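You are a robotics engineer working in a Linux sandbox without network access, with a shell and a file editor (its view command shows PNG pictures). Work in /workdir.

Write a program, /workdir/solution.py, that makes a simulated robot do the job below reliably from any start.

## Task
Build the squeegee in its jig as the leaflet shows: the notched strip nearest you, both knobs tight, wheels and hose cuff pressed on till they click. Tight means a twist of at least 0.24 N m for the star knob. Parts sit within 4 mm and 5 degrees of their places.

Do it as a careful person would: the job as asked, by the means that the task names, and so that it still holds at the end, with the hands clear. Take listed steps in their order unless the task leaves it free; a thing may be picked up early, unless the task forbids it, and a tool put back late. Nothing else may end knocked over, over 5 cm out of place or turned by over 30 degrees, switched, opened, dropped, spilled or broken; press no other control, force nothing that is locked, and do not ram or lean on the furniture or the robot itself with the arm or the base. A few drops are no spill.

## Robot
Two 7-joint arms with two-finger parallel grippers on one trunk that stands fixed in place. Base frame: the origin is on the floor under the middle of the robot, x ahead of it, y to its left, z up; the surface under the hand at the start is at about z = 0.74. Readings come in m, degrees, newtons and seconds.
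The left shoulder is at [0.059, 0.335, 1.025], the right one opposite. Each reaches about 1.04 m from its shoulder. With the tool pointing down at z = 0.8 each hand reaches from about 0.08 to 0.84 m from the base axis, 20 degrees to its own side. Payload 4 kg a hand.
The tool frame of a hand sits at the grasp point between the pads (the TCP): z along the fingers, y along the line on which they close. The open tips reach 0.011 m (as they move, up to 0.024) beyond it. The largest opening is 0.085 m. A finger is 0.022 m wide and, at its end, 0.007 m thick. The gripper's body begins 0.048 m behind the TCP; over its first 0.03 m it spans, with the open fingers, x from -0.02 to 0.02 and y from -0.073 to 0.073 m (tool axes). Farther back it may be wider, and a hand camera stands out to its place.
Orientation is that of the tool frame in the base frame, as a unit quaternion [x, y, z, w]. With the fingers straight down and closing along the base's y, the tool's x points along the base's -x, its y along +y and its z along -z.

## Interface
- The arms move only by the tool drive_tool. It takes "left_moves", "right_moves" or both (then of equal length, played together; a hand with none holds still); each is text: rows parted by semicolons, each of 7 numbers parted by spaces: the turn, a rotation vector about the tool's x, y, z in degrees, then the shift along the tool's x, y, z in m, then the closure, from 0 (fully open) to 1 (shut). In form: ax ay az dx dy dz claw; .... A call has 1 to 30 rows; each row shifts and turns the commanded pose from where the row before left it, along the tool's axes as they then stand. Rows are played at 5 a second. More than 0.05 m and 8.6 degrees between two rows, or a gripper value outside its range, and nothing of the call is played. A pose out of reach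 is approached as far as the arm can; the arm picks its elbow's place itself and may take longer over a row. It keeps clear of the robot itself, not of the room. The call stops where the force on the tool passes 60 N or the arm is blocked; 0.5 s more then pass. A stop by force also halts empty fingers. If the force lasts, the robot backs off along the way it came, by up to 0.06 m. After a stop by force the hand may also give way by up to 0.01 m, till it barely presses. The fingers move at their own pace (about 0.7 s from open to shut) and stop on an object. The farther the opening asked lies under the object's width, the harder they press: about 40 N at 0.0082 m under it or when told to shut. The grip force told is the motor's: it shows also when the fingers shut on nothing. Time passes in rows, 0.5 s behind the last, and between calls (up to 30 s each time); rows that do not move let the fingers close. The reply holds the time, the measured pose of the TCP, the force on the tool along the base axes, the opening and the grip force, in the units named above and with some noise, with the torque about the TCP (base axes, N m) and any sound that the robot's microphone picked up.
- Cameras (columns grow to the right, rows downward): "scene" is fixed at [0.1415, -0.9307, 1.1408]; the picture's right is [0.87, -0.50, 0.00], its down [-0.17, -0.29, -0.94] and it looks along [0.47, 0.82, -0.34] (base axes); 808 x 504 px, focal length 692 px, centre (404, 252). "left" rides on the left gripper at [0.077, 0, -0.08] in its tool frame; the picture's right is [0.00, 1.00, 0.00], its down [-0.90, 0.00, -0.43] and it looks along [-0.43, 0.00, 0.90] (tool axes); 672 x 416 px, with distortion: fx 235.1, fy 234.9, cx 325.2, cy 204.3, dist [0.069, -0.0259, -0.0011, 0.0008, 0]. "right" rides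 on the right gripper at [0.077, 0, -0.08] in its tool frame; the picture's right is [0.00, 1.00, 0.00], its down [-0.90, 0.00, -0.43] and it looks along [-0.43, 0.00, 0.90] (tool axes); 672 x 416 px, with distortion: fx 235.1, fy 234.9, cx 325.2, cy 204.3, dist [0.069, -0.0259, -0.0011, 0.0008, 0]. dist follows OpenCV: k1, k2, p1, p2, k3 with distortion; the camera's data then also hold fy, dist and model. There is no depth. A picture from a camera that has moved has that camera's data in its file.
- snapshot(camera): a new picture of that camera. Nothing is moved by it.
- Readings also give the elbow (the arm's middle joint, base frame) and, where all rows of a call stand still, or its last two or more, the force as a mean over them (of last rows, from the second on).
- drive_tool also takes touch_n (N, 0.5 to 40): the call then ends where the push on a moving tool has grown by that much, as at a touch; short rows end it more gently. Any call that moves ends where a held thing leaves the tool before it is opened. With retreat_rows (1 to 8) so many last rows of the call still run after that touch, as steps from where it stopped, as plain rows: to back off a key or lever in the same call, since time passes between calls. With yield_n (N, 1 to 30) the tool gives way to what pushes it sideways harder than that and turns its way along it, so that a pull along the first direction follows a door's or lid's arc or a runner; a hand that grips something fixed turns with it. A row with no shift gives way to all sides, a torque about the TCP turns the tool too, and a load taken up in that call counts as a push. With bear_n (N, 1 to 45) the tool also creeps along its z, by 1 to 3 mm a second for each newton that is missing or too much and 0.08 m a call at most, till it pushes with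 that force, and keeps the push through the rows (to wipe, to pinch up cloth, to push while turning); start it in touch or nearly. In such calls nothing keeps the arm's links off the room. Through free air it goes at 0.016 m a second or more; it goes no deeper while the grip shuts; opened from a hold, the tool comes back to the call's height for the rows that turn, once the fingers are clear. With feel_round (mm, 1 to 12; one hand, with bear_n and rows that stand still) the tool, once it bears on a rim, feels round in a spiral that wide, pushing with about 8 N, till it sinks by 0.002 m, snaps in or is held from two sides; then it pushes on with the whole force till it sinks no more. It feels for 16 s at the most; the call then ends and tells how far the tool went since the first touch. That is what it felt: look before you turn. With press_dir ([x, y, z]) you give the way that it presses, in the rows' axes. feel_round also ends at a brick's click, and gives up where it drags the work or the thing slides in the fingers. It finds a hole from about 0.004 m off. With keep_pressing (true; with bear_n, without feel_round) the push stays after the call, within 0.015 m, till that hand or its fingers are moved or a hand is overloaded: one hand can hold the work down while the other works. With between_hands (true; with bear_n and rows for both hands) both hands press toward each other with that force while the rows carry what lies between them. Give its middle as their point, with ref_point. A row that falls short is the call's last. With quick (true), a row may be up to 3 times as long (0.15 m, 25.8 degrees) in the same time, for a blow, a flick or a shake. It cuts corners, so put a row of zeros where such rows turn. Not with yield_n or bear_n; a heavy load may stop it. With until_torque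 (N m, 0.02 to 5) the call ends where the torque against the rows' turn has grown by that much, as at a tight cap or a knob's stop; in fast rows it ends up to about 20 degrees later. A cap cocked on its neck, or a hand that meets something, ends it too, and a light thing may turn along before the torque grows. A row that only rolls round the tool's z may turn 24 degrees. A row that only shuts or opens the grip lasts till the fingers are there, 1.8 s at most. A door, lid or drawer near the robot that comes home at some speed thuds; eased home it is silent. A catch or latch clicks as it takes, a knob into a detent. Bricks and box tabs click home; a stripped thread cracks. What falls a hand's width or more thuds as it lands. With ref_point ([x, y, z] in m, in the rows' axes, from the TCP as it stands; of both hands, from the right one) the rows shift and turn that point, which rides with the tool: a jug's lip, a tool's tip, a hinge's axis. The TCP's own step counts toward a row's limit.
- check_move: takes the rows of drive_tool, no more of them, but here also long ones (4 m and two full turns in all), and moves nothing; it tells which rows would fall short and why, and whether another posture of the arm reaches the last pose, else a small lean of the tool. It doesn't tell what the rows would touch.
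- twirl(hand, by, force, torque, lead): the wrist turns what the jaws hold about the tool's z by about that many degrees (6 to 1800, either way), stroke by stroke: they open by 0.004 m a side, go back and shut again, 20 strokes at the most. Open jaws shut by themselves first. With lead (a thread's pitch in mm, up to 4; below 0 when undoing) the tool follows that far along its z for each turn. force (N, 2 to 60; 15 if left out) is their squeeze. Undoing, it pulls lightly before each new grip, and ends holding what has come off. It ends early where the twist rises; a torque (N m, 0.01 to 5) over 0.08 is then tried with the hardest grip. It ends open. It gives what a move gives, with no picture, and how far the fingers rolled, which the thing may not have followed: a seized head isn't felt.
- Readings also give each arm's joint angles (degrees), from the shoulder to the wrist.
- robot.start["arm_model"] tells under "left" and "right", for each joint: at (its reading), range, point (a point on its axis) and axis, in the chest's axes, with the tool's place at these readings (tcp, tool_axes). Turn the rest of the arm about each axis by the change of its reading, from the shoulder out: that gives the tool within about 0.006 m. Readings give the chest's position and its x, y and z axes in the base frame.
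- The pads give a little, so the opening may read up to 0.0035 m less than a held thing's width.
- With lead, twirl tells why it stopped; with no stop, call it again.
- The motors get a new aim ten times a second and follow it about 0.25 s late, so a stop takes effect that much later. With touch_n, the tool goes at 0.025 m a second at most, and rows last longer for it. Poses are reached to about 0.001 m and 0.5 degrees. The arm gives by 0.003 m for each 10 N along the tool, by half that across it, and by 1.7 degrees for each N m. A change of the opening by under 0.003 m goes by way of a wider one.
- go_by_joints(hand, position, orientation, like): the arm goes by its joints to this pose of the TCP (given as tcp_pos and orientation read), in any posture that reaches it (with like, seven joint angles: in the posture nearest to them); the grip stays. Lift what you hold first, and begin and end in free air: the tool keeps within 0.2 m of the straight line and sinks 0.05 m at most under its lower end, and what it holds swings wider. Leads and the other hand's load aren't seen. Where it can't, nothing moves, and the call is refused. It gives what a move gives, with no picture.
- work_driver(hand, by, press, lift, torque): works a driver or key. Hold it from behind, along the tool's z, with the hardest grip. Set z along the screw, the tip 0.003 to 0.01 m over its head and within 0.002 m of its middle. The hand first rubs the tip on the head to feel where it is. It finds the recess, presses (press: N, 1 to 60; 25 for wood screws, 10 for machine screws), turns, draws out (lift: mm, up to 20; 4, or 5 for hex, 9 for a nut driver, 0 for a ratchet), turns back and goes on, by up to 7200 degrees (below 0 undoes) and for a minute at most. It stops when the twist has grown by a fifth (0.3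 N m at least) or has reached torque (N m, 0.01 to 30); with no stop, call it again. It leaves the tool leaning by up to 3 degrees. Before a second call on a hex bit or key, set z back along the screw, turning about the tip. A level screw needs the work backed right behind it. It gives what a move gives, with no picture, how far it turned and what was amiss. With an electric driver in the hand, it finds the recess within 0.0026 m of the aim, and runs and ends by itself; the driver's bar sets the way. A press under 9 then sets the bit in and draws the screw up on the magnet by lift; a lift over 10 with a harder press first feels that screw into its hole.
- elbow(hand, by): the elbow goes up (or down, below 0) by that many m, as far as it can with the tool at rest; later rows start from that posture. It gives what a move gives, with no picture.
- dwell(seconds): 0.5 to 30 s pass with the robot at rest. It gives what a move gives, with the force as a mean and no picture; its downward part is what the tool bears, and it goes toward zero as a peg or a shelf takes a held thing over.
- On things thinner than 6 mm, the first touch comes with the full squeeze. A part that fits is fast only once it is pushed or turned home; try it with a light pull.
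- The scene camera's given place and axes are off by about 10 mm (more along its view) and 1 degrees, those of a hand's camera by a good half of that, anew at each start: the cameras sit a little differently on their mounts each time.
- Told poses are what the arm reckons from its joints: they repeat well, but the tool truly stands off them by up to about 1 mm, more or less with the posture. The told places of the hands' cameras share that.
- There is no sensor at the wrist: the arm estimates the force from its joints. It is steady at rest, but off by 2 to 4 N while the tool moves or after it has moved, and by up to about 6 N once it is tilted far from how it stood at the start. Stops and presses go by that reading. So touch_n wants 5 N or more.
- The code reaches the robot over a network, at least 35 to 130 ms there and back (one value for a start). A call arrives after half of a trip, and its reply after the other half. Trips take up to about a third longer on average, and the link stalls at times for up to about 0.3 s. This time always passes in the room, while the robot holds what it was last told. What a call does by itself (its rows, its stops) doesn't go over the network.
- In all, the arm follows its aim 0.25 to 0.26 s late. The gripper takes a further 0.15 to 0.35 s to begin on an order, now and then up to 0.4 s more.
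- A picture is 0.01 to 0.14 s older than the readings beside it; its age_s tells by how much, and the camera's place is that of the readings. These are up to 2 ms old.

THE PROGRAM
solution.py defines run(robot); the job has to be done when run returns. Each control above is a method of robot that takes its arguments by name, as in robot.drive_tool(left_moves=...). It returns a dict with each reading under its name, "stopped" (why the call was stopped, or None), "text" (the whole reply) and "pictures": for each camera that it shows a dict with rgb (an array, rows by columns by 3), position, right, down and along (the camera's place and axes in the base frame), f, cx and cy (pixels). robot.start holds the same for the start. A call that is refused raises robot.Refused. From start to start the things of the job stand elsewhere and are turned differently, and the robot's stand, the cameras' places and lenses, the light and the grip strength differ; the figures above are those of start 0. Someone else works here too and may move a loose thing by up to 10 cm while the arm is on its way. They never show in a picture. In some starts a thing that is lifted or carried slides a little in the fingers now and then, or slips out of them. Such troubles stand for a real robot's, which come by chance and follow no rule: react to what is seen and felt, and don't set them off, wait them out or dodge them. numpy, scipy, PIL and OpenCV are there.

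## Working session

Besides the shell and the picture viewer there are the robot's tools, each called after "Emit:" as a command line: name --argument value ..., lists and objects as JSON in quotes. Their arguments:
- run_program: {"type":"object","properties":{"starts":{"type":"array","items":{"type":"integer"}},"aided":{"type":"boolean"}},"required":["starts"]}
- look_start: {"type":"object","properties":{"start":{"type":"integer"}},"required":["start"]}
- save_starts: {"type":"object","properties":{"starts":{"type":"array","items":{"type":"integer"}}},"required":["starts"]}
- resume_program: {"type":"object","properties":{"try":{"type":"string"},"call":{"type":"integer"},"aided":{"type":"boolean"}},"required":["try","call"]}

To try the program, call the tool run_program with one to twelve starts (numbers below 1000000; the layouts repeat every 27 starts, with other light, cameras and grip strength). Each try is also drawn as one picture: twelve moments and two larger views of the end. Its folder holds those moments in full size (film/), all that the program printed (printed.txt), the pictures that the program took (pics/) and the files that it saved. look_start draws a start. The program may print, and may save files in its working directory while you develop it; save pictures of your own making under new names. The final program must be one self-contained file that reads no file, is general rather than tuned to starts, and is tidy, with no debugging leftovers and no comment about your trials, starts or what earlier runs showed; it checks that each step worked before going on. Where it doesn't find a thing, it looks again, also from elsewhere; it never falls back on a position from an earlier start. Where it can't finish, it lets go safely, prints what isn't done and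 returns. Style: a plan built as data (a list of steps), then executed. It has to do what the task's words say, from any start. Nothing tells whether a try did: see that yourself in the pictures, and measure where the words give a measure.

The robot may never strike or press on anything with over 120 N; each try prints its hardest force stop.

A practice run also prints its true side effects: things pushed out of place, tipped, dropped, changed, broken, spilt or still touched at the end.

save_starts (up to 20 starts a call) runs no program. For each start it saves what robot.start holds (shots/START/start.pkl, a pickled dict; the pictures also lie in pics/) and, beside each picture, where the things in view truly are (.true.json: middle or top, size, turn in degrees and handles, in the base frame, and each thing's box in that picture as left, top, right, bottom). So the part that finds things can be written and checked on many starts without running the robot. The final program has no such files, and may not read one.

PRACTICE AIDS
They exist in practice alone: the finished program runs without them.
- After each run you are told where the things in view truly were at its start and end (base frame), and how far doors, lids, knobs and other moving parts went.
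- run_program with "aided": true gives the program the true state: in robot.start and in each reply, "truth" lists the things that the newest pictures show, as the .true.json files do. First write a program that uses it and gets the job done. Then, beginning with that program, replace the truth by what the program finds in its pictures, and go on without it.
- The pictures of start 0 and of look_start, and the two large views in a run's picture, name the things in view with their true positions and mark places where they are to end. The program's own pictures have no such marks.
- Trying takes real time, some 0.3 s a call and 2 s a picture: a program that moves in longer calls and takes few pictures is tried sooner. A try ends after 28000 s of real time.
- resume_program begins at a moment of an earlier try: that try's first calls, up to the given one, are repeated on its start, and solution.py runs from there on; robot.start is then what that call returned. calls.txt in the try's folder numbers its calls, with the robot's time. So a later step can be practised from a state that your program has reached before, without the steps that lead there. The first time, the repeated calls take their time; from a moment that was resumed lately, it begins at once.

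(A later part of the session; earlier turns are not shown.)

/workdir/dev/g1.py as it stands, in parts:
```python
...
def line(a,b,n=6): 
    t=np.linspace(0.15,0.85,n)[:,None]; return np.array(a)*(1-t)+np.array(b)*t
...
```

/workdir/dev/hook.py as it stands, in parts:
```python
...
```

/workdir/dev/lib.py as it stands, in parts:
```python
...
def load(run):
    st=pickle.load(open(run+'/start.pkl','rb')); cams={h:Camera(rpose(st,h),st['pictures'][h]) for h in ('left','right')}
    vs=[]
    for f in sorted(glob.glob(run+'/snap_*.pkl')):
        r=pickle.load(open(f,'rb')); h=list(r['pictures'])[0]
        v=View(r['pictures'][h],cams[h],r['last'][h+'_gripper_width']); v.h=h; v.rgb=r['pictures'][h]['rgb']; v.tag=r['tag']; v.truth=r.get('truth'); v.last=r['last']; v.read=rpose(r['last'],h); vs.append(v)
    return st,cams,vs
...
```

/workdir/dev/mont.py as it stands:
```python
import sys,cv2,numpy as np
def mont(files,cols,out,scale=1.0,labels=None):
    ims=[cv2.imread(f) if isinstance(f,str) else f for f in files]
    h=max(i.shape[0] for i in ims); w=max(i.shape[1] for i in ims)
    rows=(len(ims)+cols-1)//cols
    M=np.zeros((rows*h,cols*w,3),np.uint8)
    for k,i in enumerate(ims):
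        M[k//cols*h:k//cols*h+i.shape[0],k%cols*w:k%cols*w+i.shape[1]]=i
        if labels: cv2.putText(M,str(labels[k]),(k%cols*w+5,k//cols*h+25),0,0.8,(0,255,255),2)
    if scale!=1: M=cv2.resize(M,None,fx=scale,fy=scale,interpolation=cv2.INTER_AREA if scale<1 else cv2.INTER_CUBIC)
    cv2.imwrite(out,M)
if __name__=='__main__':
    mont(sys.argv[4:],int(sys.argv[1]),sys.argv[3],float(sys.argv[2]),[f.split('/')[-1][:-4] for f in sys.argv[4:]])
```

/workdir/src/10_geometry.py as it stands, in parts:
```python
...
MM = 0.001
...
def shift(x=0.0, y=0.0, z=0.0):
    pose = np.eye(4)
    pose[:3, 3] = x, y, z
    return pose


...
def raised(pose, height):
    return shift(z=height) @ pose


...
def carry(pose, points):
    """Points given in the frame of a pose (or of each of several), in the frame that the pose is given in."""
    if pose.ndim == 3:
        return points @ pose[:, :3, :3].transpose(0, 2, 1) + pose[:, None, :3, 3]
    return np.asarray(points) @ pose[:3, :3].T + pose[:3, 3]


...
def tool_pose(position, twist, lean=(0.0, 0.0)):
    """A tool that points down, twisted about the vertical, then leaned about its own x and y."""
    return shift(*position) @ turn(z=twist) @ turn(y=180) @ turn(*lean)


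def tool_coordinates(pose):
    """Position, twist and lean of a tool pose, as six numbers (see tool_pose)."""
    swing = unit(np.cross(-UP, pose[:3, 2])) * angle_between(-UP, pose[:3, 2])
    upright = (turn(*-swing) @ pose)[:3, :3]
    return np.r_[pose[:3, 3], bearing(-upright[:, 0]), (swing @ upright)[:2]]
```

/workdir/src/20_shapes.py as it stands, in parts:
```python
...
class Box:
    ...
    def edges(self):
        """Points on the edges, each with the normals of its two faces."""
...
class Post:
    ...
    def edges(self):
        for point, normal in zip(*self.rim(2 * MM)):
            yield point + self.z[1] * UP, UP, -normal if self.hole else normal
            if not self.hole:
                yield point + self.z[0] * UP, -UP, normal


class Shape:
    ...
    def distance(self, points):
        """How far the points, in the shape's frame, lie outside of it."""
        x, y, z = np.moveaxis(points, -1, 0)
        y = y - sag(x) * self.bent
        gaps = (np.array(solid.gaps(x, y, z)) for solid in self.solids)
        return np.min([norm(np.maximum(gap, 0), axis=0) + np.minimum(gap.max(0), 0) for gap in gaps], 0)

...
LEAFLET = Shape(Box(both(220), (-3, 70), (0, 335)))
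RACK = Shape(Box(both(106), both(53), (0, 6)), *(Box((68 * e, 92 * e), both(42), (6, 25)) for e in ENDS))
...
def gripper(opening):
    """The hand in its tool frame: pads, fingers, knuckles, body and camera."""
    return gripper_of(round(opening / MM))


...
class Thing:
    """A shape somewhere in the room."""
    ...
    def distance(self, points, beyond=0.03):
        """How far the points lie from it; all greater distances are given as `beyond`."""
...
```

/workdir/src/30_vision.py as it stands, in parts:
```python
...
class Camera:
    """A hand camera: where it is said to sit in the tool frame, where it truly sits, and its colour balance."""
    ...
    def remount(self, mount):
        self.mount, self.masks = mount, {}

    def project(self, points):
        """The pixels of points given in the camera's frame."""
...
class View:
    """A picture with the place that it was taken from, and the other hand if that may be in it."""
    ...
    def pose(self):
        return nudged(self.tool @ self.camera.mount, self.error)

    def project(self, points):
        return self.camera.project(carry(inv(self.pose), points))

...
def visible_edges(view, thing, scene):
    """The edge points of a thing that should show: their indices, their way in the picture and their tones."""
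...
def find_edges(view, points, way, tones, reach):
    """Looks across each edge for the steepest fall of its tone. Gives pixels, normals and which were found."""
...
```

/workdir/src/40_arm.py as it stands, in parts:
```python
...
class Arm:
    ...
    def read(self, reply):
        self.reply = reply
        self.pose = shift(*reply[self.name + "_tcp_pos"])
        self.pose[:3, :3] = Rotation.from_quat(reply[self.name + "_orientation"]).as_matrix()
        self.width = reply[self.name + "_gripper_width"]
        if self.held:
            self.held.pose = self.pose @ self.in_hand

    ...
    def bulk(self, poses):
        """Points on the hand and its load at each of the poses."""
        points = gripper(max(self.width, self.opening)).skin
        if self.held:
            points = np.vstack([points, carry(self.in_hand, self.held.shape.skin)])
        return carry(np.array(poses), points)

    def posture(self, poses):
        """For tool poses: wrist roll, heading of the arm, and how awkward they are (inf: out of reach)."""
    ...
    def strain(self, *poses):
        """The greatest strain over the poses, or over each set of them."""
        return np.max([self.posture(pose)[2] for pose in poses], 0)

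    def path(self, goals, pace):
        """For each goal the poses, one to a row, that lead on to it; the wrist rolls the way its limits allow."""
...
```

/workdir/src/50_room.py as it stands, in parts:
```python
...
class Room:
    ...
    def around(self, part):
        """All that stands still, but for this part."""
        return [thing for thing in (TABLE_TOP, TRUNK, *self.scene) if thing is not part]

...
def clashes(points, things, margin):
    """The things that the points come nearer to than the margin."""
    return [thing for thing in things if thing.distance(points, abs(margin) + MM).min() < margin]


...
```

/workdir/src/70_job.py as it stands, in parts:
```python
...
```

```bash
    freedom = slack(3, (3, 3, 30) if part.shape in ROUND else (3, 2, 2))
    agreement = fit(views, {part: freedom, base: base_slack(base)}, room.scene)
    if agreement[part] < AGREED or misfit(part, base.pose @ joint.seat) > 3.5 * MM:
        raise Trouble(f"the {part.name} does not sit in its place")


def install(room, joint):
    """Fetches a part, joins it to its base and checks that it sits there."""
    part, base = room.things[joint.part], room.things[joint.base]
    arm = fetch(room, part, [base.pose @ seat for seat in seats_of(room, joint)])
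    helper, seat = room.other(arm), choose_seat(room, arm, joint)
    tool = base.pose @ seat @ inv(arm.in_hand)
    travel(room, arm, raised(tool, joint.height * MM + 0.015))
    nearby = carry(base.pose, base.shape.edges[0])
    nearby = nearby[norm(nearby - part.middle, axis=1) < norm(np.ptp(part.shape.bounds, axis=0)) / 2 + 0.06]
    side_view = look(room, helper, np.vstack([outline(part), nearby[::len(nearby) // 15 + 1]]), [snapshot(room, arm)])
    for x, y, twist in PROBES:
        tool = line_up(room, arm, base, seat, side_view)
        tool = nudged(tool, np.r_[x * MM, y * MM, 0, 0, 0, twist])
        arm.settle(raised(tool, joint.height * MM))
        if joint.join(room, arm, tool):
            break
        arm.reach(raised(arm.aim, tool[2, 3] + joint.height * MM + 0.005 - arm.aim[2, 3]), pace=0.005)
        side_view = snapshot(room, helper)
    else:
        raise Trouble(f"the {part.name} does not go in")
    arm.let_go()
    view = snapshot(room, arm)
    check_seated(room, joint, [view, look(room, helper, outline(part), [view])])
    room.loose.remove(part)


def withdraw(room):
    """Sets down what is still held and takes both hands clear of the table."""
    for arm in sorted(room.arms, key=lambda arm: arm.held is not None):
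        if arm.held:
            set_down(room, arm)
        park(room, arm)


# ---------------------------------------------------------------- the job

THINGS = {"jig": JIG, "frame": FRAME, "cover": COVER, "notched strip": NOTCHED, "plain strip": PLAIN, "cuff": CUFF,
          "first knob": KNOB, "second knob": KNOB, "first wheel": WHEEL, "second wheel": WHEEL}

PLAN = [
    ("find the jig and the parts", survey),
    ("clear the jig", clear_jig),
    ("lay the frame into the jig", install, Joint("frame", "jig", shift(z=32 * MM), 12, lay)),
    ("put the notched strip into the near slot", install,
     Joint("notched strip", "frame", shift(0, -SLOT * MM, -23 * MM), 45, slot)),
    ("put the plain strip into the far slot", install,
     Joint("plain strip", "frame", shift(0, SLOT * MM, -23 * MM), 45, slot)),
    ("lay the cover on", install, Joint("cover", "frame", shift(z=12 * MM), 30, lay)),
    ("screw the first knob tight", install, Joint("first knob", "frame", on_arc(STUD, 0, 27), 14, screw)),
    ("screw the second knob tight", install, Joint("second knob", "frame", on_arc(-STUD, 0, 27), 14, screw)),
    ("press the first wheel on", install, Joint("first wheel", "frame", on_arc(PIN, 0, 13), 25, click)),
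    ("press the second wheel on", install, Joint("second wheel", "frame", on_arc(-PIN, 0, 13), 25, click)),
    ("press the hose cuff on", install, Joint("cuff", "cover", shift(z=15 * MM), 21, click)),
    ("take the hands clear", withdraw),
]
TRIES = 6


def carry_out(room, words, action, *arguments):
    """Does one step, again if it goes wrong. Tells whether it worked."""
    for room.setbacks in range(TRIES):
        try:
            if room.setbacks:
                withdraw(room)
            action(room, *arguments)
            return True
        except (Trouble, room.robot.Refused) as trouble:
            print(f"Trying to {words}: {trouble}.")
    return False


def run(robot):
    room = Room(robot)
    for done, step in enumerate(PLAN):
        if not carry_out(room, *step):
            carry_out(room, *PLAN[-1])
            print("Not done: " + "; ".join(words for words, *_ in PLAN[done:-1]) + ".")
            return
    print("The squeegee is built.")
EOF
cat > dev/hook.py <<'EOF'


# ---- dev hooks
import pickle, time, traceback, functools
np.set_printoptions(precision=2, suppress=True, linewidth=190)
_K = np.array([1e3]*3+[1]*3); _depth=[0]; _spy=[None]; _log=open('log.txt','w')
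def _p(*a):
    print('  '*_depth[0], *a, file=_log); _log.flush()
class Spy:
    def __init__(s, robot):
        s.r = robot; s.start = robot.start; s.n = 0; s.last = robot.start; s.Refused = robot.Refused; s.calls = 0; s.tag = ''; s.now=[]; s.room=None
        pickle.dump(robot.start, open('start.pkl', 'wb'))
    def __getattr__(s, k):
        f = getattr(s.r, k)
        def g(**a):
            r = f(**a); s.calls += 1
            if k == 'snapshot':
                s.n += 1; s.now = r.get('truth') or []; R=s.room
                pickle.dump(dict(r, last={k: v for k, v in s.last.items() if k != 'pictures'}, tag=s.tag, poses={n:t.pose for n,t in R.things.items()},
                    cams={x.name:(x.camera.mount,x.camera.gain) for x in R.arms}), open('snap_%03d.pkl' % s.n, 'wb'))
                _p('snap',s.n,a['camera'],'call',s.calls)
            elif k != 'check_move':
                s.last = r; h='left' if 'left_moves' in a or a.get('hand')=='left' else 'right'
                ex = [l[:110] for l in r['text'].split('\n') if not l.startswith(('left_', 'right_', 'chest', 't:', 'left joints', 'right joints'))]
                if ex or r['stopped'] or s.tag in ('lay','slot','click','screw','lower'): _p('[%d %s %s t=%s]' % (s.calls, k, h, r['t']), np.array(r[h+'_tcp_pos'])*1e3, 'F',r[h+'_contact_force'],'w',r[h+'_gripper_width'], ex)
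            return r
        return g
def _name(x): return x.name if isinstance(x,(Thing,Arm)) else x.part if isinstance(x,Joint) else None
def _trace(name):
    f=globals()[name]
    @functools.wraps(f)
    def g(*a,**k):
        _p(name,*[n for n in map(_name,a) if n],'(t=%s cpu=%d)'%(_spy[0].last['t'],time.process_time())); _depth[0]+=1; old=_spy[0].tag; _spy[0].tag=name
        try:
            r=f(*a,**k)
            if name=='choose_grip': _p('->',r[0].name,tool_coordinates(a[1].pose@r[1].pose)*_K,'cost %.1f'%r[1].cost,r[1].final,'open %.3f'%r[2],[b.name for b in r[3]])
            elif name=='line_up': _p('-> in hand',offset(np.eye(4),a[1].grip.pose@a[1].in_hand)*_K,'move',offset(a[1].pose,r)*_K)
            elif name=='lower': _p('-> left %.1f'%(r*1e3))
            elif isinstance(r,(bool,np.bool_)): _p('->',r)
            return r
        except Trouble as e: _p('TROUBLE',e); raise
        finally: _depth[0]-=1; _spy[0].tag=old
    globals()[name]=g; return f,g
_map=dict(_trace(n) for n in 'survey scan calibrate search locate choose_grip close_on pick_up set_down put_aside hand_over clear_jig lower lay slot click screw line_up check_seated install withdraw'.split() if n in globals())
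PLAN=[(s[0],_map.get(s[1],s[1]),*[j._replace(join=_map.get(j.join,j.join)) for j in s[2:]]) for s in PLAN]
_fit=fit
def fit(views,slacks,*a,**k):
    was={t:t.pose for t in slacks}; r=_fit(views,slacks,*a,**k)
    for t in slacks:
        key=t.name.replace('first ','').replace('second ','').replace(' strip',' rubber'); tt=[y for y in _spy[0].now if key in y['name'] and 'carton' not in y['name']]
        e=min((t.middle-y['centre'] for y in tt),key=norm)*1e3 if tt else ''
        _p('fit',t.name,'%.2f'%r[t],'moved',offset(np.eye(4),inv(was[t])@t.pose)*_K,'at',t.middle*1e3,'err',e)
    return r
_misfit=misfit
def misfit(part,seat):
    r=_misfit(part,seat); _p('misfit %.1f'%(r*1e3),offset(np.eye(4),inv(seat)@part.pose)*_K); return r
_Room=Room
def Room(robot):
    robot.room=_Room(robot); return robot.room
_run=run
def run(robot):
    _spy[0]=Spy(robot)
    try: _run(_spy[0])
    except Exception: traceback.print_exc(file=_log); print(traceback.format_exc())
    print('calls',_spy[0].calls,'pictures',_spy[0].n,'t',_spy[0].last['t'],'cpu',round(time.process_time()))
EOF
cat > dev/build.sh <<'EOF'
#!/bin/bash
cd /workdir; if [ "$1" = final ]; then cat src/*.py > solution.py; else cat src/*.py dev/hook.py > solution.py; fi; python3 -m pyflakes solution.py 2>/dev/null; python3 -m py_compile solution.py; wc -l solution.py
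EOF
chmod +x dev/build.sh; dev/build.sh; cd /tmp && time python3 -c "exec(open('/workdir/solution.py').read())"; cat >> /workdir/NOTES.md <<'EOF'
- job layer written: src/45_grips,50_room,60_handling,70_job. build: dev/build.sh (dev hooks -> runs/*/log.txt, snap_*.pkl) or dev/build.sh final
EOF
```

```text
1505 solution.py
real	0m0.770s
user	0m0.779s
sys	0m0.066s
```

Emit:
run_program --starts '[0]' --aided true

```text
start 0: the program ran to its end; ended at 330 s after 188 calls; force stops 0; side effects: none; picture: runs/014_start0/film.png
truly, at the start (base frame, m): squeegee frame middle [0.561, -0.02, 0.758], turned -88.0 degrees; notched rubber strip middle [0.628, 0.247, 0.767], turned -1.0 degrees; plain rubber strip middle [0.629, 0.301, 0.767], turned -1.0 degrees; squeegee cover middle [0.706, -0.366, 0.755], turned 177.0 degrees; star knob middle [0.478, -0.163, 0.751], turned 83.0 degrees; star knob middle [0.513, -0.412, 0.751], turned -2.0 degrees; bumper wheel middle [0.655, -0.531, 0.747], turned 150.0 degrees; bumper wheel middle [0.495, -0.476, 0.747], turned -94.0 degrees; hose cuff middle [0.625, 0.423, 0.762], turned -50.0 degrees; strip rack middle [0.629, 0.278, 0.752], turned -1.0 degrees
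truly, at the end (base frame, m): squeegee frame middle [0.637, -0.06, 0.79], turned -90.0 degrees; notched rubber strip middle [0.63, -0.06, 0.771], turned -90.0 degrees; squeegee cover middle [0.643, -0.059, 0.799], turned -90.0 degrees; star knob middle [0.478, -0.163, 0.751], turned 83.0 degrees; star knob middle [0.513, -0.412, 0.751], turned -2.0 degrees; bumper wheel middle [0.655, -0.531, 0.747], turned 150.0 degrees; bumper wheel middle [0.495, -0.476, 0.747], turned -94.0 degrees; hose cuff middle [0.625, 0.423, 0.762], turned -50.0 degrees; leaflet middle [0.848, -0.037, 0.873], turned -84.0 degrees; strip rack middle [0.629, 0.277, 0.752], turned -1.0 degrees
Trying to lay the cover on: the cover does not sit in its place.
Trying to lay the cover on: there is no free way for the left hand.
Trying to lay the cover on: there is no free way for the left hand.
Trying to lay the cover on: there is no free way for the left hand.
Trying to lay the cover on: there is no free way for the left hand.
Trying to lay the cover on: there is no free way for the left hand.
Trying to take the hands clear: there is no free way for the left hand.
Trying to take the hands clear: there is no free way for the left hand.
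Trying to take the hands clear: there is no free way for the left hand.
Trying to take the hands clear: there is no free way for the left hand.
Trying to take the hands clear: there is no free way for the left hand.
Trying to take the hands clear: there is no free way for the left hand.
Not done: lay the cover on; screw the first knob tight; screw the second knob tight; press the first wheel on; press the second wheel on; press the hose cuff on.
calls 188 pictures 58 t 329.6 cpu 66
```

```bash
cd /workdir; cut -c1-230 runs/014_start0/log.txt | grep -v "^ *snap" | head -150
```

```text
 survey (t=0.0 cpu=0)
   scan (t=0.0 cpu=0)
   calibrate (t=46.6 cpu=1)
     fit jig 0.74 moved [-1.84  2.91 -0.    0.    0.   -0.07] at [636.99 -60.64 759.  ] err 
     fit frame 0.94 moved [ 2.65 -2.03  0.    0.    0.   -0.52] at [560.91 -20.67 758.  ] err [-0.09 -0.67  0.  ]
     fit cover 0.93 moved [-5.66  3.41  0.   -0.   -0.    1.34] at [ 705.88 -366.12  755.5 ] err [-0.12 -0.12  0.5 ]
   search notched strip (t=46.6 cpu=11)
     fit notched strip 0.88 moved [-0.67 -1.61  1.65 -0.3   0.15  0.7 ] at [629.12 246.5  766.2 ] err [ 1.12 -0.5  -0.8 ]
     -> True
   search plain strip (t=46.6 cpu=12)
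     fit plain strip 0.87 moved [ 2.85 -2.    1.48  0.23 -0.06 -0.27] at [630.08 300.84 765.94] err [ 1.08 -0.16 -1.06]
     -> True
   search cuff (t=46.6 cpu=12)
     fit cuff 0.68 moved [  0.95   0.7    0.    -0.    -0.   -12.37] at [625.91 423.25 762.  ] err [0.91 0.25 0.  ]
     -> True
   search first knob (t=46.6 cpu=13)
     fit first knob 0.85 moved [ 1.45 -2.74 -0.   -0.    0.   -1.55] at [ 512.87 -412.78  751.5 ] err [-0.13 -0.78  0.5 ]
     fit first knob 0.85 moved [  0.2   -3.06  -0.    -0.     0.   -24.91] at [ 512.85 -412.74  751.5 ] err [-0.15 -0.74  0.5 ]
     fit first knob 0.85 moved [-1.08 -2.89 -0.    0.    0.   22.15] at [ 511.91 -411.39  751.5 ] err [-1.09  0.61  0.5 ]
     fit first knob 0.89 moved [-2.13  2.17 -0.   -0.    0.   11.77] at [ 479.31 -165.03  751.5 ] err [ 1.31 -2.03  0.5 ]
     fit first knob 0.89 moved [ -1.08   2.83  -0.    -0.     0.   -11.97] at [ 479.3  -165.04  751.5 ] err [ 1.3  -2.04  0.5 ]
     fit first knob 0.36 moved [-0.5  -1.92  0.    0.   -0.    2.95] at [ 481.98 -168.08  751.5 ] err [ 3.98 -5.08  0.5 ]
     -> True
   search second knob (t=46.6 cpu=13)
     fit second knob 0.85 moved [ 1.45 -2.74 -0.   -0.    0.   -1.55] at [ 512.87 -412.78  751.5 ] err [-0.13 -0.78  0.5 ]
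     fit second knob 0.85 moved [  0.2   -3.06  -0.    -0.     0.   -24.91] at [ 512.85 -412.74  751.5 ] err [-0.15 -0.74  0.5 ]
     fit second knob 0.85 moved [-1.08 -2.89 -0.    0.    0.   22.15] at [ 511.91 -411.39  751.5 ] err [-1.09  0.61  0.5 ]
     -> True
   search first wheel (t=46.6 cpu=14)
     fit first wheel 0.97 moved [-0.24 -1.21  0.    0.   -0.   -2.08] at [ 654.76 -531.21  746.5 ] err [-0.24 -0.21 -0.5 ]
     fit first wheel 0.97 moved [ 0.18 -1.16  0.   -0.   -0.    2.05] at [ 495.16 -476.16  746.5 ] err [ 0.16 -0.16 -0.5 ]
     -> True
   search second wheel (t=46.6 cpu=14)
     fit second wheel 0.97 moved [ 0.18 -1.16  0.   -0.   -0.    2.05] at [ 495.16 -476.16  746.5 ] err [ 0.16 -0.16 -0.5 ]
     -> True
   fit jig 0.75 moved [ 0.05 -0.01 -0.   -0.    0.    0.01] at [636.98 -60.69 759.  ] err 
   fit frame 0.93 moved [ 0.12 -0.11  0.   -0.    0.   -0.01] at [560.8  -20.79 758.  ] err [-0.2  -0.79  0.  ]
   fit cover 0.93 moved [-0.16  0.6   0.   -0.   -0.    0.01] at [ 706.01 -366.74  755.5 ] err [ 0.01 -0.74  0.5 ]
 clear_jig (t=81.8 cpu=17)
 install frame (t=81.8 cpu=17)
   pick_up frame (t=81.8 cpu=17)
     locate frame (t=81.8 cpu=17)
       fit frame 0.93 moved [ 0.41 -0.12  0.45 -0.15  0.04  0.01] at [560.74 -21.22 758.49] err [-0.26 -1.22  0.49]
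     choose_grip frame (t=87.7 cpu=18)
       -> right [577.9  -20.78 762.91 -88.51   0.15   0.04] cost 0.0 True open 0.058 []
     close_on right frame (t=90.7 cpu=18)
       fit frame 0.97 moved [-0.55  0.11  0.02  0.03  0.01 -0.02] at [560.82 -20.67 758.5 ] err [-0.18 -0.67  0.5 ]
   line_up right jig (t=109.7 cpu=20)
     fit frame 0.92 moved [ 0.99  0.32 -0.49 -0.05  0.03 -0.01] at [639.   -61.83 816.59] err [-0.   -0.83  0.59]
     fit jig 0.75 moved [-0.07  0.72  0.17  0.02 -0.01  0.  ] at [637.69 -60.62 759.16] err 
     -> in hand [ 0.99  0.32 -0.49 -0.05  0.03 -0.01] move [ -0.03   1.17 -26.48   0.04   0.18  -0.13]
   lay right (t=111.4 cpu=20)
     lower right (t=111.4 cpu=20)
       [63 drive_tool right t=113.8] [656.1 -59.8 798.1] F [0.1, -1.6, -3.3] w 0.0525 ['stopped in row 7 (right hand): the force on the tool changed by as much as was asked; the commanded pose now l']
       -> left 3.0
     -> False
   line_up right jig (t=115.0 cpu=20)
     fit frame 0.95 moved [-0.06  0.13 -0.14  0.14 -0.56 -0.09] at [639.29 -61.09 806.78] err [ 0.29 -0.09 -0.22]
     fit jig 0.72 moved [-0.08 -0.24 -0.03  0.02 -0.01  0.01] at [637.45 -60.55 759.13] err 
     -> in hand [ 0.94  0.44 -0.64  0.09 -0.53 -0.09] move [ -0.56   0.47 -16.75   0.52   0.38  -0.12]
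   lay right (t=117.3 cpu=21)
     lower right (t=117.3 cpu=21)
       [69 drive_tool right t=119.3] [655.2 -59.4 795.2] F [0.2, -0.2, -2.4] w 0.0525 []
       -> left -0.0
     -> True
   check_seated frame (t=125.0 cpu=21)
     fit frame 0.96 moved [ 0.26  0.36 -0.02 -0.04 -0.04 -0.07] at [638.82 -60.37 790.11] err [-0.18 -0.37  0.11]
     fit jig 0.81 moved [-0.1  -0.54  0.12  0.02 -0.02 -0.  ] at [636.9  -60.44 759.24] err 
     misfit 0.9 [-0.05  0.64 -0.19 -0.17 -0.05  0.05]
 install notched strip (t=125.0 cpu=21)
   pick_up notched strip (t=125.0 cpu=21)
     locate notched strip (t=125.0 cpu=21)
       fit notched strip 0.79 moved [-0.86  0.61  0.62  0.19 -0.16 -0.01] at [628.22 247.05 766.79] err [ 0.22  0.05 -0.21]
     choose_grip notched strip (t=137.2 cpu=22)
       -> left [ 598.42  256.58  805.27 -178.44   -0.1    -0.  ] cost 1.2 True open 0.021 []
     close_on left notched strip (t=140.4 cpu=22)
       fit notched strip 0.91 moved [-0.24 -0.43  0.06  0.14  0.01 -0.03] at [627.96 246.58 766.82] err [-0.04 -0.42 -0.18]
   line_up left frame (t=162.7 cpu=23)
     fit notched strip 0.66 moved [0.74 1.21 0.93 0.06 0.13 0.38] at [631.65 -60.56 831.51] err [ 0.65 -0.56 -0.49]
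     fit frame 0.92 moved [-0.45 -0.09  0.06  0.26 -0.01  0.03] at [638.65 -59.92 790.08] err [-0.35  0.08  0.08]
     -> in hand [0.74 1.21 0.93 0.06 0.13 0.38] move [ -0.15   0.7  -61.07  -0.31  -0.33  -0.73]
   slot left (t=166.6 cpu=23)
     [99 drive_tool left t=167.4] [639.6 -29.7 854.9] F [0.2, -1.4, 1.0] w 0.0092 []
     [100 drive_tool left t=168.2] [638.5 -29.2 855.7] F [-0.7, -2.5, 0.6] w 0.0092 []
     [101 drive_tool left t=169.1] [638.6 -29.1 855. ] F [-0.6, -3.0, 0.4] w 0.0092 []
     [102 drive_tool left t=173.0] [638.8 -30.8 842.4] F [-0.4, -0.9, 1.1] w 0.0092 ['stopped in row 16 (left hand): the force on the tool changed by as much as was asked; the commanded pose now l']
     -> False
   line_up left frame (t=174.4 cpu=24)
     fit notched strip 0.64 moved [-0.02  0.15 -0.34  0.68 -0.16  0.02] at [630.64 -62.14 819.62] err [ 0.64 -0.14 -0.38]
     fit frame 0.88 moved [-0.24 -0.2   0.08  0.12 -0.03  0.03] at [638.41 -59.68 790.12] err [0.41 0.32 0.12]
     -> in hand [ 0.72  1.36  0.59  0.74 -0.02  0.4 ] move [  0.92   2.88 -49.5   -0.76   0.45  -0.23]
   slot left (t=176.1 cpu=24)
     [107 drive_tool left t=176.9] [638.8 -29.5 855.5] F [-1.7, -2.1, 1.6] w 0.0092 []
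     [108 drive_tool left t=182.1] [638.2 -28.8 826.8] F [0.2, -3.3, -0.2] w 0.0092 []
     lay left (t=182.1 cpu=24)
       lower left (t=182.1 cpu=24)
         [109 drive_tool left t=185.0] [638.6 -29.3 808.5] F [-1.1, -1.5, 4.0] w 0.0092 []
         -> left 0.0
       -> True
     -> True
   check_seated notched strip (t=192.1 cpu=24)
     fit notched strip 0.92 moved [0.24 0.3  1.16 0.1  0.22 0.44] at [630.43 -60.61 771.89] err [ 0.43 -0.61  0.89]
     fit frame 0.94 moved [ 0.04 -0.99  0.24 -0.13  0.03 -0.  ] at [637.46 -59.73 790.4 ] err [0.46 0.27 0.4 ]
     misfit 1.6 [ 0.83  0.31  1.01  0.06 -0.04  0.19]
 install plain strip (t=192.1 cpu=24)
   pick_up plain strip (t=192.1 cpu=24)
     locate plain strip (t=192.1 cpu=24)
       fit plain strip 0.73 moved [-0.67 -0.22  0.71 -0.52 -0.04  0.12] at [629.41 300.83 766.73] err [ 0.41 -0.17 -0.27]
     choose_grip plain strip (t=204.6 cpu=25)
       -> left [ 569.49  308.75  805.09 -175.41   -0.3     0.07] cost 2.4 True open 0.021 []
     close_on left plain strip (t=208.0 cpu=25)
       fit plain strip 0.89 moved [-0.27 -0.79  0.02  0.02  0.01 -0.01] at [629.13 300.04 766.75] err [ 0.13 -0.96 -0.25]
   line_up left frame (t=235.0 cpu=27)
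     fit plain strip 0.77 moved [ 0.82  1.03  1.87  1.05 -0.08  0.23] at [661.27 -60.5  832.46] err [ 0.27 -0.5   0.46]
     fit frame 0.90 moved [ 0.14  0.17 -0.29 -0.02  0.02 -0.02] at [637.63 -59.86 790.12] err [0.63 0.14 0.12]
     -> in hand [ 0.82  1.03  1.87  1.05 -0.08  0.23] move [ -0.1    0.43 -61.62   0.25   0.87  -0.3 ]
   slot left (t=237.1 cpu=28)
     [140 drive_tool left t=237.9] [667.    0.7 855.8] F [-1.6, -2.5, -0.1] w 0.0088 []
     [141 drive_tool left t=243.4] [667.3   0.6 826.9] F [-1.8, -1.3, 0.1] w 0.0088 []
     lay left (t=243.4 cpu=28)
       lower left (t=243.4 cpu=28)
         [142 drive_tool left t=246.2] [667.3   0.7 809.3] F [-1.2, -2.2, 4.4] w 0.0088 []
         -> left 1.9
       -> True
     -> True
   check_seated plain strip (t=254.9 cpu=29)
     fit plain strip 0.93 moved [ 0.62 -0.37 -0.46 -0.7  -0.08 -0.11] at [660.69 -60.66 772.18] err [-0.31 -0.66  1.18]
     fit frame 0.92 moved [ 0.1  -0.21  0.36 -0.15  0.03  0.06] at [637.47 -59.99 790.53] err [-0.53  0.01  0.53]
     misfit 1.6 [ 0.73  0.46  1.11 -0.35 -0.06 -0.12]
 install cover (t=254.9 cpu=29)
   pick_up cover (t=254.9 cpu=29)
     locate cover (t=254.9 cpu=29)
       fit cover 0.86 moved [ 0.18 -0.95  0.35  0.08 -0.01  0.05] at [ 705.87 -365.76  755.83] err [-0.13  0.24  0.83]
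     choose_grip cover (t=277.5 cpu=32)
       -> right [ 705.41 -375.92  763.31  177.4    -0.08   -0.01] cost 0.0 True open 0.064 []
     close_on right cover (t=281.7 cpu=32)
       fit cover 0.79 moved [-0.16  0.61  0.64 -0.26  0.19 -0.18] at [ 705.98 -366.44  756.52] err [-0.02 -0.44  1.52]
   line_up right frame (t=306.3 cpu=34)
     fit cover 0.77 moved [ 1.82  0.9   0.35  0.04 -0.35  0.28] at [644.24 -61.09 844.27] err [ 0.24 -1.09  0.27]
     fit frame 0.68 moved [ 0.64 -1.    1.4   0.3   0.03 -0.01] at [636.38 -60.64 791.84] err [-1.62 -0.64  1.84]
     -> in hand [ 1.82  0.9   0.35  0.04 -0.35  0.28] move [ -0.92   0.28 -42.86   0.41  -0.15  -0.84]
   lay right (t=309.7 cpu=34)
     lower right (t=309.7 cpu=34)
       [175 drive_tool right t=313.3] [653.4 -59.2 816.2] F [-0.7, -0.8, 2.2] w 0.0525 ['stopped in row 15 (right hand): the force on the tool changed by as much as was asked; the commanded pose now ']
       -> left 7.7
     -> False
   line_up right frame (t=315.2 cpu=34)
     fit cover 0.83 moved [ 0.44 -0.34 -0.36 -0.59 -2.97 -0.02] at [642.91 -60.75 836.57] err [-0.09 -0.75  0.57]
     fit frame 0.69 moved [ 0.06 -0.95  0.38 -0.01  0.   -0.03] at [635.43 -60.69 792.22] err [-1.57 -0.69  2.22]
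     -> in hand [ 2.26  0.56 -0.01 -0.55 -3.32  0.25] move [ -0.57  -0.24 -34.75   2.89  -0.1    0.47]
```

View /workdir/runs/014_start0/film.png

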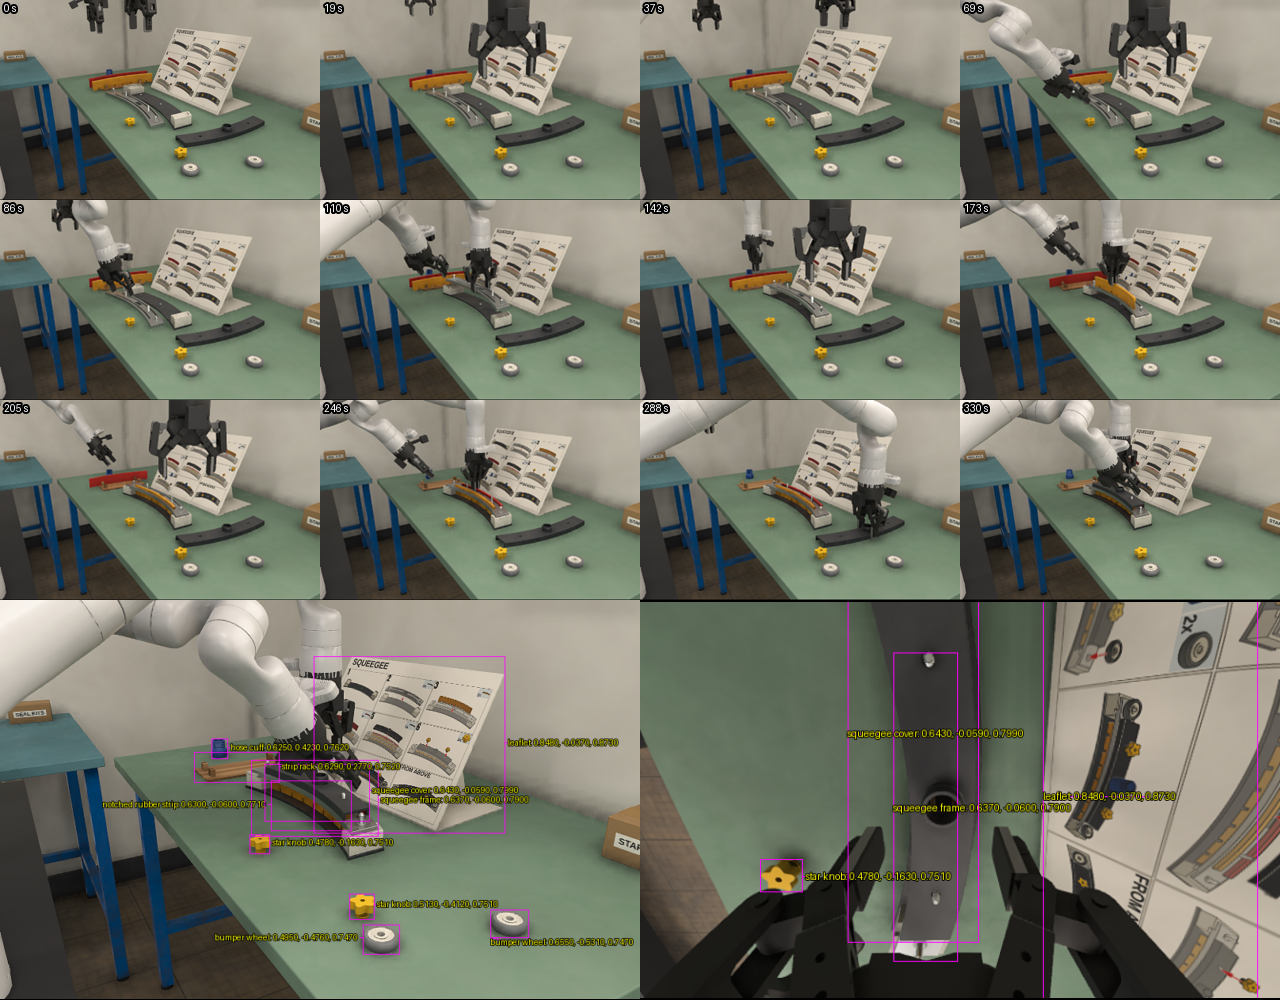

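```bash
cd /workdir && cut -c1-200 runs/014_start0/log.txt | sed -n '/t=315.2/,$p' | head -24; cat > dev/show.py <<'EOF'
# usage: show.py run 'snap numbers' things [scale] ; draws model edges (poses as of the NEXT snapshot or given one) over the pictures
import sys,pickle,glob
sys.path.insert(0,'/workdir/dev')
exec(''.join(open(f).read() for f in sorted(glob.glob('/workdir/src/*.py'))))
from mont import mont
np.set_printoptions(precision=2,suppress=True,linewidth=170)
K=np.array([1e3]*3+[1]*3)
def rpose(r,h):
    T=shift(*r[h+'_tcp_pos']); T[:3,:3]=Rotation.from_quat(r[h+'_orientation']).as_matrix(); return T
def snap(run,n):
    run=glob.glob('/workdir/runs/'+run+'*')[0]
    st=pickle.load(open(run+'/start.pkl','rb')); r=pickle.load(open(run+'/snap_%03d.pkl'%n,'rb')); h=list(r['pictures'])[0]; o='left' if h=='right' else 'right'
    c=Camera(rpose(st,h),st['pictures'][h]); c.remount(r['cams'][h][0]); c.gain=r['cams'][h][1]
    v=View(r['pictures'][h],c,r['last'][h+'_gripper_width'],[Thing('hand',gripper(r['last'][o+'_gripper_width']),rpose(r['last'],o))]); v.rgb=r['pictures'][h]['rgb']; v.r=r; v.h=h
    SH=dict(THINGS,leaflet=LEAFLET,rack=RACK); v.things={k:Thing(k,SH[k],p) for k,p in r['poses'].items() if p is not None}
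    return v
def draw(v,things,scene=(),scale=2,crop=False,found=None):
    im=cv2.resize(v.rgb[:,:,::-1],None,fx=scale,fy=scale,interpolation=cv2.INTER_CUBIC); allp=[]
    for t in things:
        try: i,w,tones=visible_edges(v,t,scene); P=t.shape.edges[0][i]
        except ValueError: P=t.shape.skin; i=[]
        if not len(P): continue
        px=v.project(carry(t.pose,P)); uv=(px+.5)*scale-.5; allp.append(uv)
        if found and len(i):
            q,nn,hit,_=find_edges(v,carry(t.pose,P),w,tones,found*MM)
            for p,a,hh in zip(uv,(q+.5)*scale-.5,hit):
                if hh: cv2.line(im,tuple((p*16).astype(int)),tuple((a*16).astype(int)),(0,255,0),1,cv2.LINE_AA,4)
        for p in uv: cv2.circle(im,(int(p[0]*16),int(p[1]*16)),14,(255,0,255),-1,cv2.LINE_AA,4)
    if crop and allp:
        uv=np.vstack(allp); a=np.maximum(uv.min(0)-25,0).astype(int); b=(uv.max(0)+25).astype(int); im=im[a[1]:b[1],a[0]:b[0]]
    return im
if __name__=='__main__':
    ns=[int(x) for x in sys.argv[2].split(',')]; names=[x for x in sys.argv[3].split(',') if x]; sc=float(sys.argv[4]) if len(sys.argv)>4 else 1.4
    ims=[]
    for n in ns:
        v=snap(sys.argv[1],n); T=v.things if len(sys.argv)<7 else snap(sys.argv[1],int(sys.argv[6])).things
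        ims.append(draw(v,[t for k,t in T.items() if any(x in k for x in names)],list(T.values()),sc,crop=sc>2,found=3))
    mont(ims,int(sys.argv[5]) if len(sys.argv)>5 else 2,'/workdir/dev/m.png',1,ns)
EOF
grep -n snap runs/014_start0/log.txt | tail -12 | tr '\n' ' '; python3 dev/show.py 014 52,53,54,56 frame,cover 1.4
```

```text
   line_up right frame (t=315.2 cpu=34)
     snap 56 right call 178
     fit cover 0.83 moved [ 0.44 -0.34 -0.36 -0.59 -2.97 -0.02] at [642.91 -60.75 836.57] err [-0.09 -0.75  0.57]
     fit frame 0.69 moved [ 0.06 -0.95  0.38 -0.01  0.   -0.03] at [635.43 -60.69 792.22] err [-1.57 -0.69  2.22]
     -> in hand [ 2.26  0.56 -0.01 -0.55 -3.32  0.25] move [ -0.57  -0.24 -34.75   2.89  -0.1    0.47]
   lay right (t=318.2 cpu=35)
     lower right (t=318.2 cpu=35)
       [182 drive_tool right t=322.0] [652.7 -59.3 808.1] F [2.0, -2.3, 1.0] w 0.0525 []
       -> left -1.3
     -> True
   snap 57 right call 186
   snap 58 left call 188
   check_seated cover (t=329.6 cpu=35)
     fit cover 0.57 moved [-0.34 -0.61 -1.16 -0.87 -0.09 -0.24] at [642.96 -59.91 799.48] err [-0.04 -0.91  0.48]
     fit frame 0.43 moved [ 0.29 -0.22 -0.17  0.26  0.01  0.43] at [635.13 -61.12 791.97] err [-1.87 -1.12  1.97]
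     misfit 4.1 [-0.97  0.63 -2.25 -1.13 -0.32 -0.48]
     TROUBLE the cover does not sit in its place
   TROUBLE the cover does not sit in its place
 withdraw (t=329.6 cpu=35)
   TROUBLE there is no free way for the left hand
 withdraw (t=329.6 cpu=38)
   TROUBLE there is no free way for the left hand
 withdraw (t=329.6 cpu=41)
   TROUBLE there is no free way for the left hand
172:   snap 47 left call 146 173:   snap 48 right call 148 181:       snap 49 right call 153 182:       snap 50 right call 157 187:       snap 51 right call 159 189:   snap 52 right call 168 190:   snap 53 left call 170 192:     snap 54 right call 171 201:   snap 55 left call 177 203:     snap 56 right call 178 212:   snap 57 right call 186 213:   snap 58 left call 188 
```

View /workdir/dev/m.png

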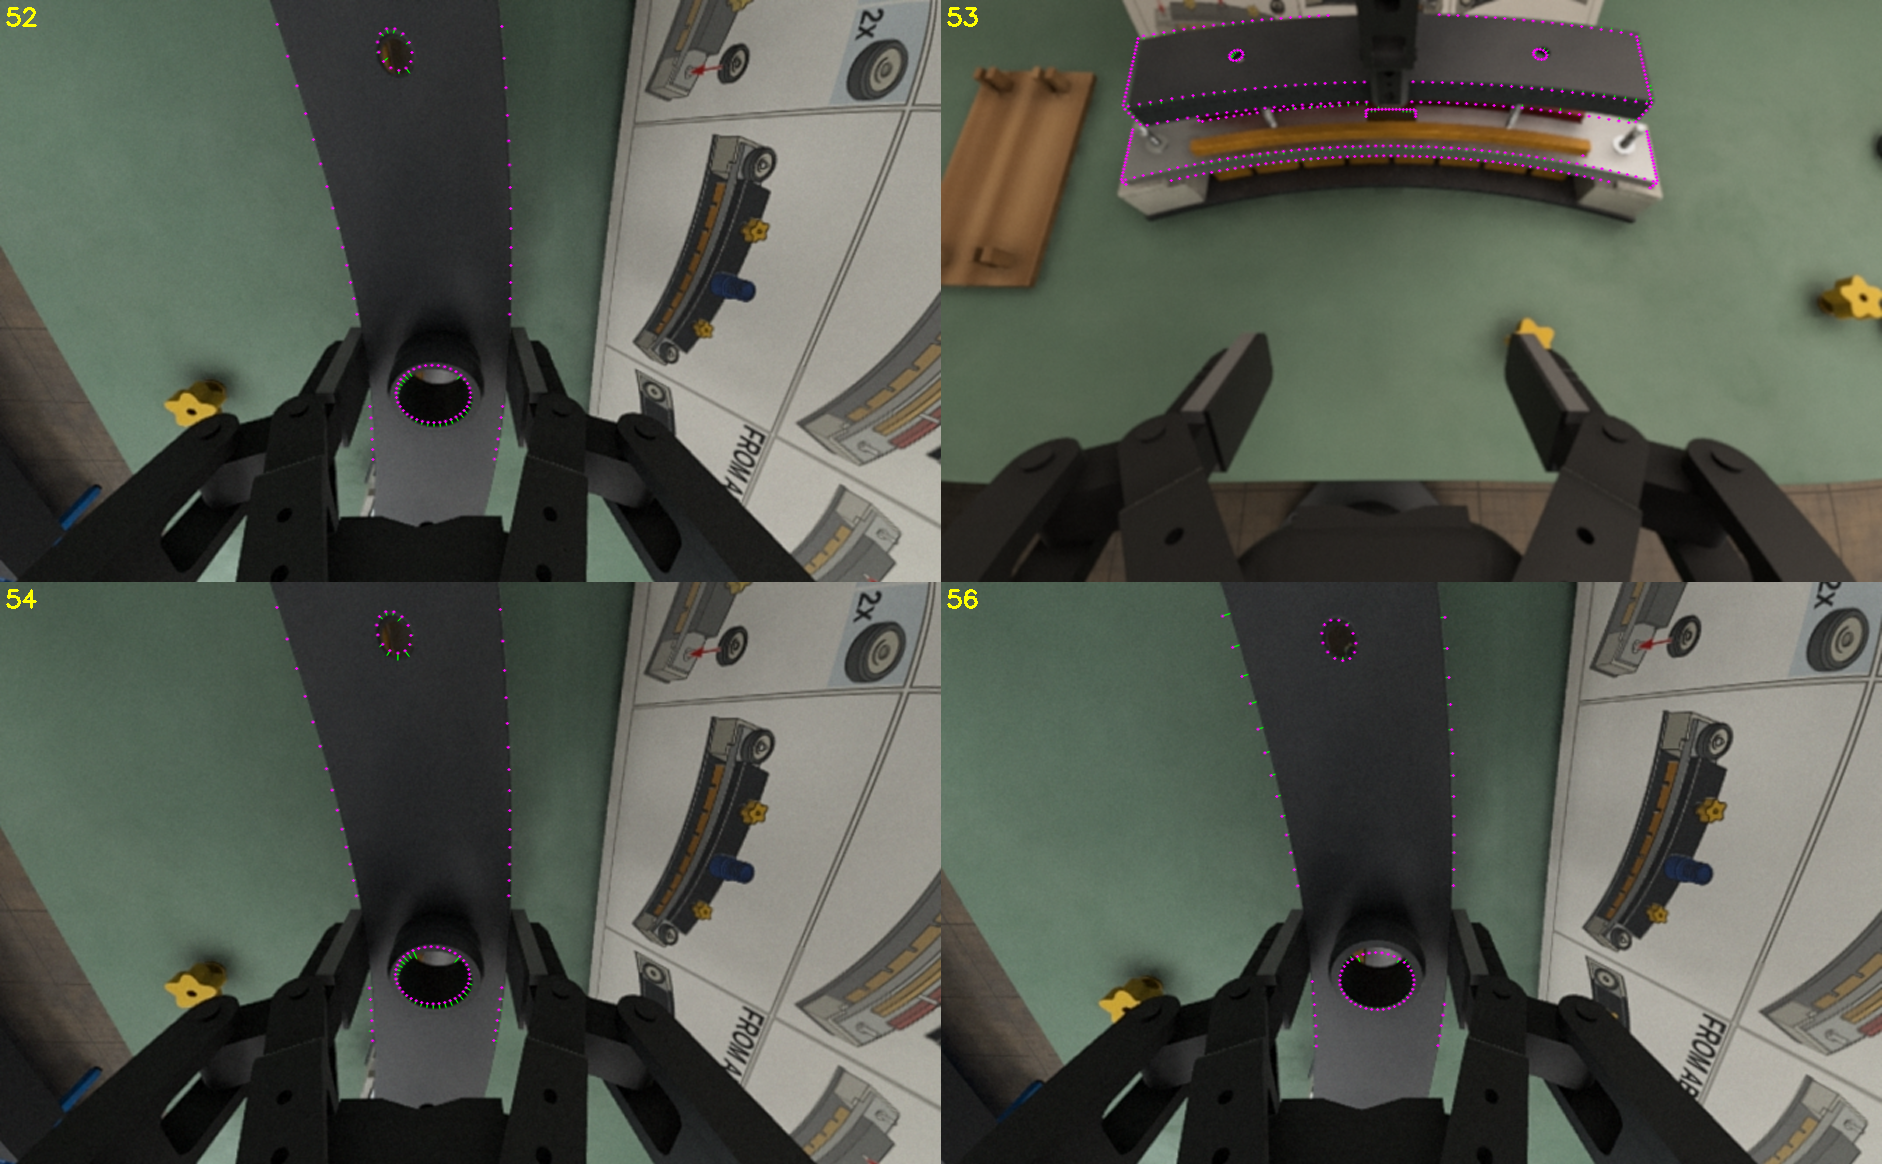

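```bash
cd /workdir && grep -n -E "snap|line_up|install" runs/014_start0/log.txt | sed -n '28,62p' | cut -c1-60 | tr -s ' ' | tr '\n' ';'; cat >> dev/show.py <<'EOF'
class Fake:
    Refused=RuntimeError
def room_at(run,n):
    v=snap(run,n); rb=Fake(); st=pickle.load(open(glob.glob('/workdir/runs/'+run+'*')[0]+'/start.pkl','rb')); rb.start=st
    room=Room(rb)
    for a in room.arms:
        a.read(v.r['last']); a.aim=a.pose; a.opening=a.width; a.camera.remount(v.r['cams'][a.name][0]); a.camera.gain=v.r['cams'][a.name][1]
    for k,t in v.things.items():
        if k in room.things: room.things[k].pose=t.pose
        else: room.things[k]=t
    return room
EOF
cat > dev/t7.py <<'EOF'
from show import *
room=room_at('014',58); a,b=room.arms
print(tool_coordinates(a.pose)*K,tool_coordinates(b.pose)*K,a.posture(a.pose),a.reply['left_joint angles'],a.reply['left_elbow'])
print([ (t.name,round(t.distance(a.bulk([a.pose]),.1).min(),3)) for t in room.around(None)+[b.hand]])
place = tool_pose((0.46, 0.5, 1.0), 110)
for level in np.arange(a.pose[2,3],1.11,.05):
    up,over=(raised(p,max(level-p[2,3],0)) for p in (a.pose,place)); legs=a.path([up,over,place],.015)
    print(level,a.strain(sum(legs[1:],[])).round(1),[t.name for t in clashes(a.bulk(sum(legs,[])),room.around(None)+[b.hand],.012)])
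EOF
cd dev && python3 t7.py | cut -c1-250 | head -30; python3 show.py 014 35,34,46,45 frame,strip 1.4 2
```

```text
74: snap 26 right call 61;83: snap 27 left call 65;84: line_up right jig (t=115.0 cpu=20);85: snap 28 right call 66;94: snap 29 right call 73;95: snap 30 left call 75;100: install notched strip (t=125.0 cpu=21);103: snap 31 left call 78;104: snap 32 left call 80;109: snap 33 left call 82;111: snap 34 left call 92;112: snap 35 right call 94;113: line_up left frame (t=162.7 cpu=23);114: snap 36 left call 95;124: snap 37 right call 104;125: line_up left frame (t=174.4 cpu=24);126: snap 38 left call 105;139: snap 39 left call 113;140: snap 40 right call 115;145: install plain strip (t=192.1 cpu=24);148: snap 41 left call 119;149: snap 42 left call 121;154: snap 43 left call 123;156: snap 44 left call 134;157: snap 45 right call 137;158: line_up left frame (t=235.0 cpu=27);159: snap 46 left call 138;172: snap 47 left call 146;173: snap 48 right call 148;178: install cover (t=254.9 cpu=29);181: snap 49 right call 153;182: snap 50 right call 157;187: snap 51 right call 159;189: snap 52 right call 168;190: snap 53 left call 170;[ 601.9  -187.5   852.9  -160.15   -0.07   39.77] [651.4  -62.5  867.1  -90.    -0.81   3.08] (np.float64(92.97956777109108), np.float64(-58.826795116308524), array(0.73)) [71.4, 70.2, 43.7, 43.0, -2.2, 62.9, -76.4] [0.1929, -0.0441, 1.163]
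[('table', np.float64(0.097)), ('trunk', np.float64(0.1)), ('jig', np.float64(0.061)), ('frame', np.float64(0.031)), ('cover', np.float64(0.039)), ('notched strip', np.float64(0.047)), ('plain strip', np.float64(0.054)), ('cuff', np.float64(0.1)), ('
0.8529 [0.1 0.  0.  0.  0.  0.  0.  0.  0.  0.  0.  0.  0.  0.  0.  0.  0.  0.  0.  0.  0.  0.  0.  0.  0.1 0.2 0.2 0.3 0.3 0.3 0.4 0.4 0.4 0.4 0.4 0.4 0.4 0.4 0.4 0.4 0.4 0.4
 0.3 0.3 0.3 0.3 0.3 0.3 0.3] ['right hand']
0.9029 [0.3 0.  0.  0.  0.  0.  0.  0.  0.  0.  0.  0.  0.  0.  0.  0.  0.  0.  0.  0.  0.  0.1 0.2 0.2 0.3 0.3 0.4 0.4 0.5 0.5 0.5 0.5 0.5 0.5 0.5 0.5 0.5 0.5 0.4 0.4 0.4 0.4
 0.4 0.3 0.3 0.3 0.3 0.3 0.3] ['right hand']
0.9529000000000001 [0.7 0.1 0.  0.  0.  0.  0.  0.  0.  0.  0.  0.  0.  0.  0.  0.  0.  0.  0.1 0.2 0.3 0.3 0.4 0.5 0.5 0.5 0.6 0.6 0.6 0.6 0.6 0.6 0.6 0.6 0.6 0.6 0.5 0.5 0.5 0.5 0.4 0.4
 0.4 0.3 0.3 0.3 0.3 0.3] ['right hand']
1.0029000000000001 [1.1 0.6 0.  0.  0.  0.  0.  0.  0.  0.  0.  0.  0.  0.  0.  0.  0.1 0.2 0.3 0.4 0.4 0.5 0.6 0.6 0.7 0.7 0.7 0.7 0.7 0.7 0.7 0.7 0.7 0.7 0.7 0.6 0.6 0.6 0.5 0.5 0.5 0.4
 0.4 0.4 0.3 0.3 0.3 0.3] ['right hand']
1.0529000000000002 [inf 1.1 0.6 0.1 0.  0.  0.  0.  0.  0.  0.  0.  0.  0.  0.1 0.2 0.3 0.4 0.5 0.6 0.7 0.8 0.8 0.9 0.9 0.9 1.  1.  1.  1.  1.  0.9 0.9 0.9 0.9 0.8 0.8 0.8 0.7 0.7 0.7 0.6
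 0.6 0.6 0.5 0.5 0.5 0.4 0.4 0.3 0.3] ['right hand']
1.1029000000000002 [inf inf 1.3 0.8 0.4 0.  0.  0.  0.  0.  0.  0.  0.  0.  0.2 0.3 0.5 0.6 0.7 0.8 0.8 0.9 1.  1.  1.  1.1 1.1 1.1 1.1 1.1 1.1 1.1 1.  1.  1.  1.  0.9 0.9 0.9 0.8 0.8 0.7
 0.7 0.7 0.6 0.6 0.5 0.5 0.5 0.5 0.4 0.4 0.3 0.3] ['right hand']
```

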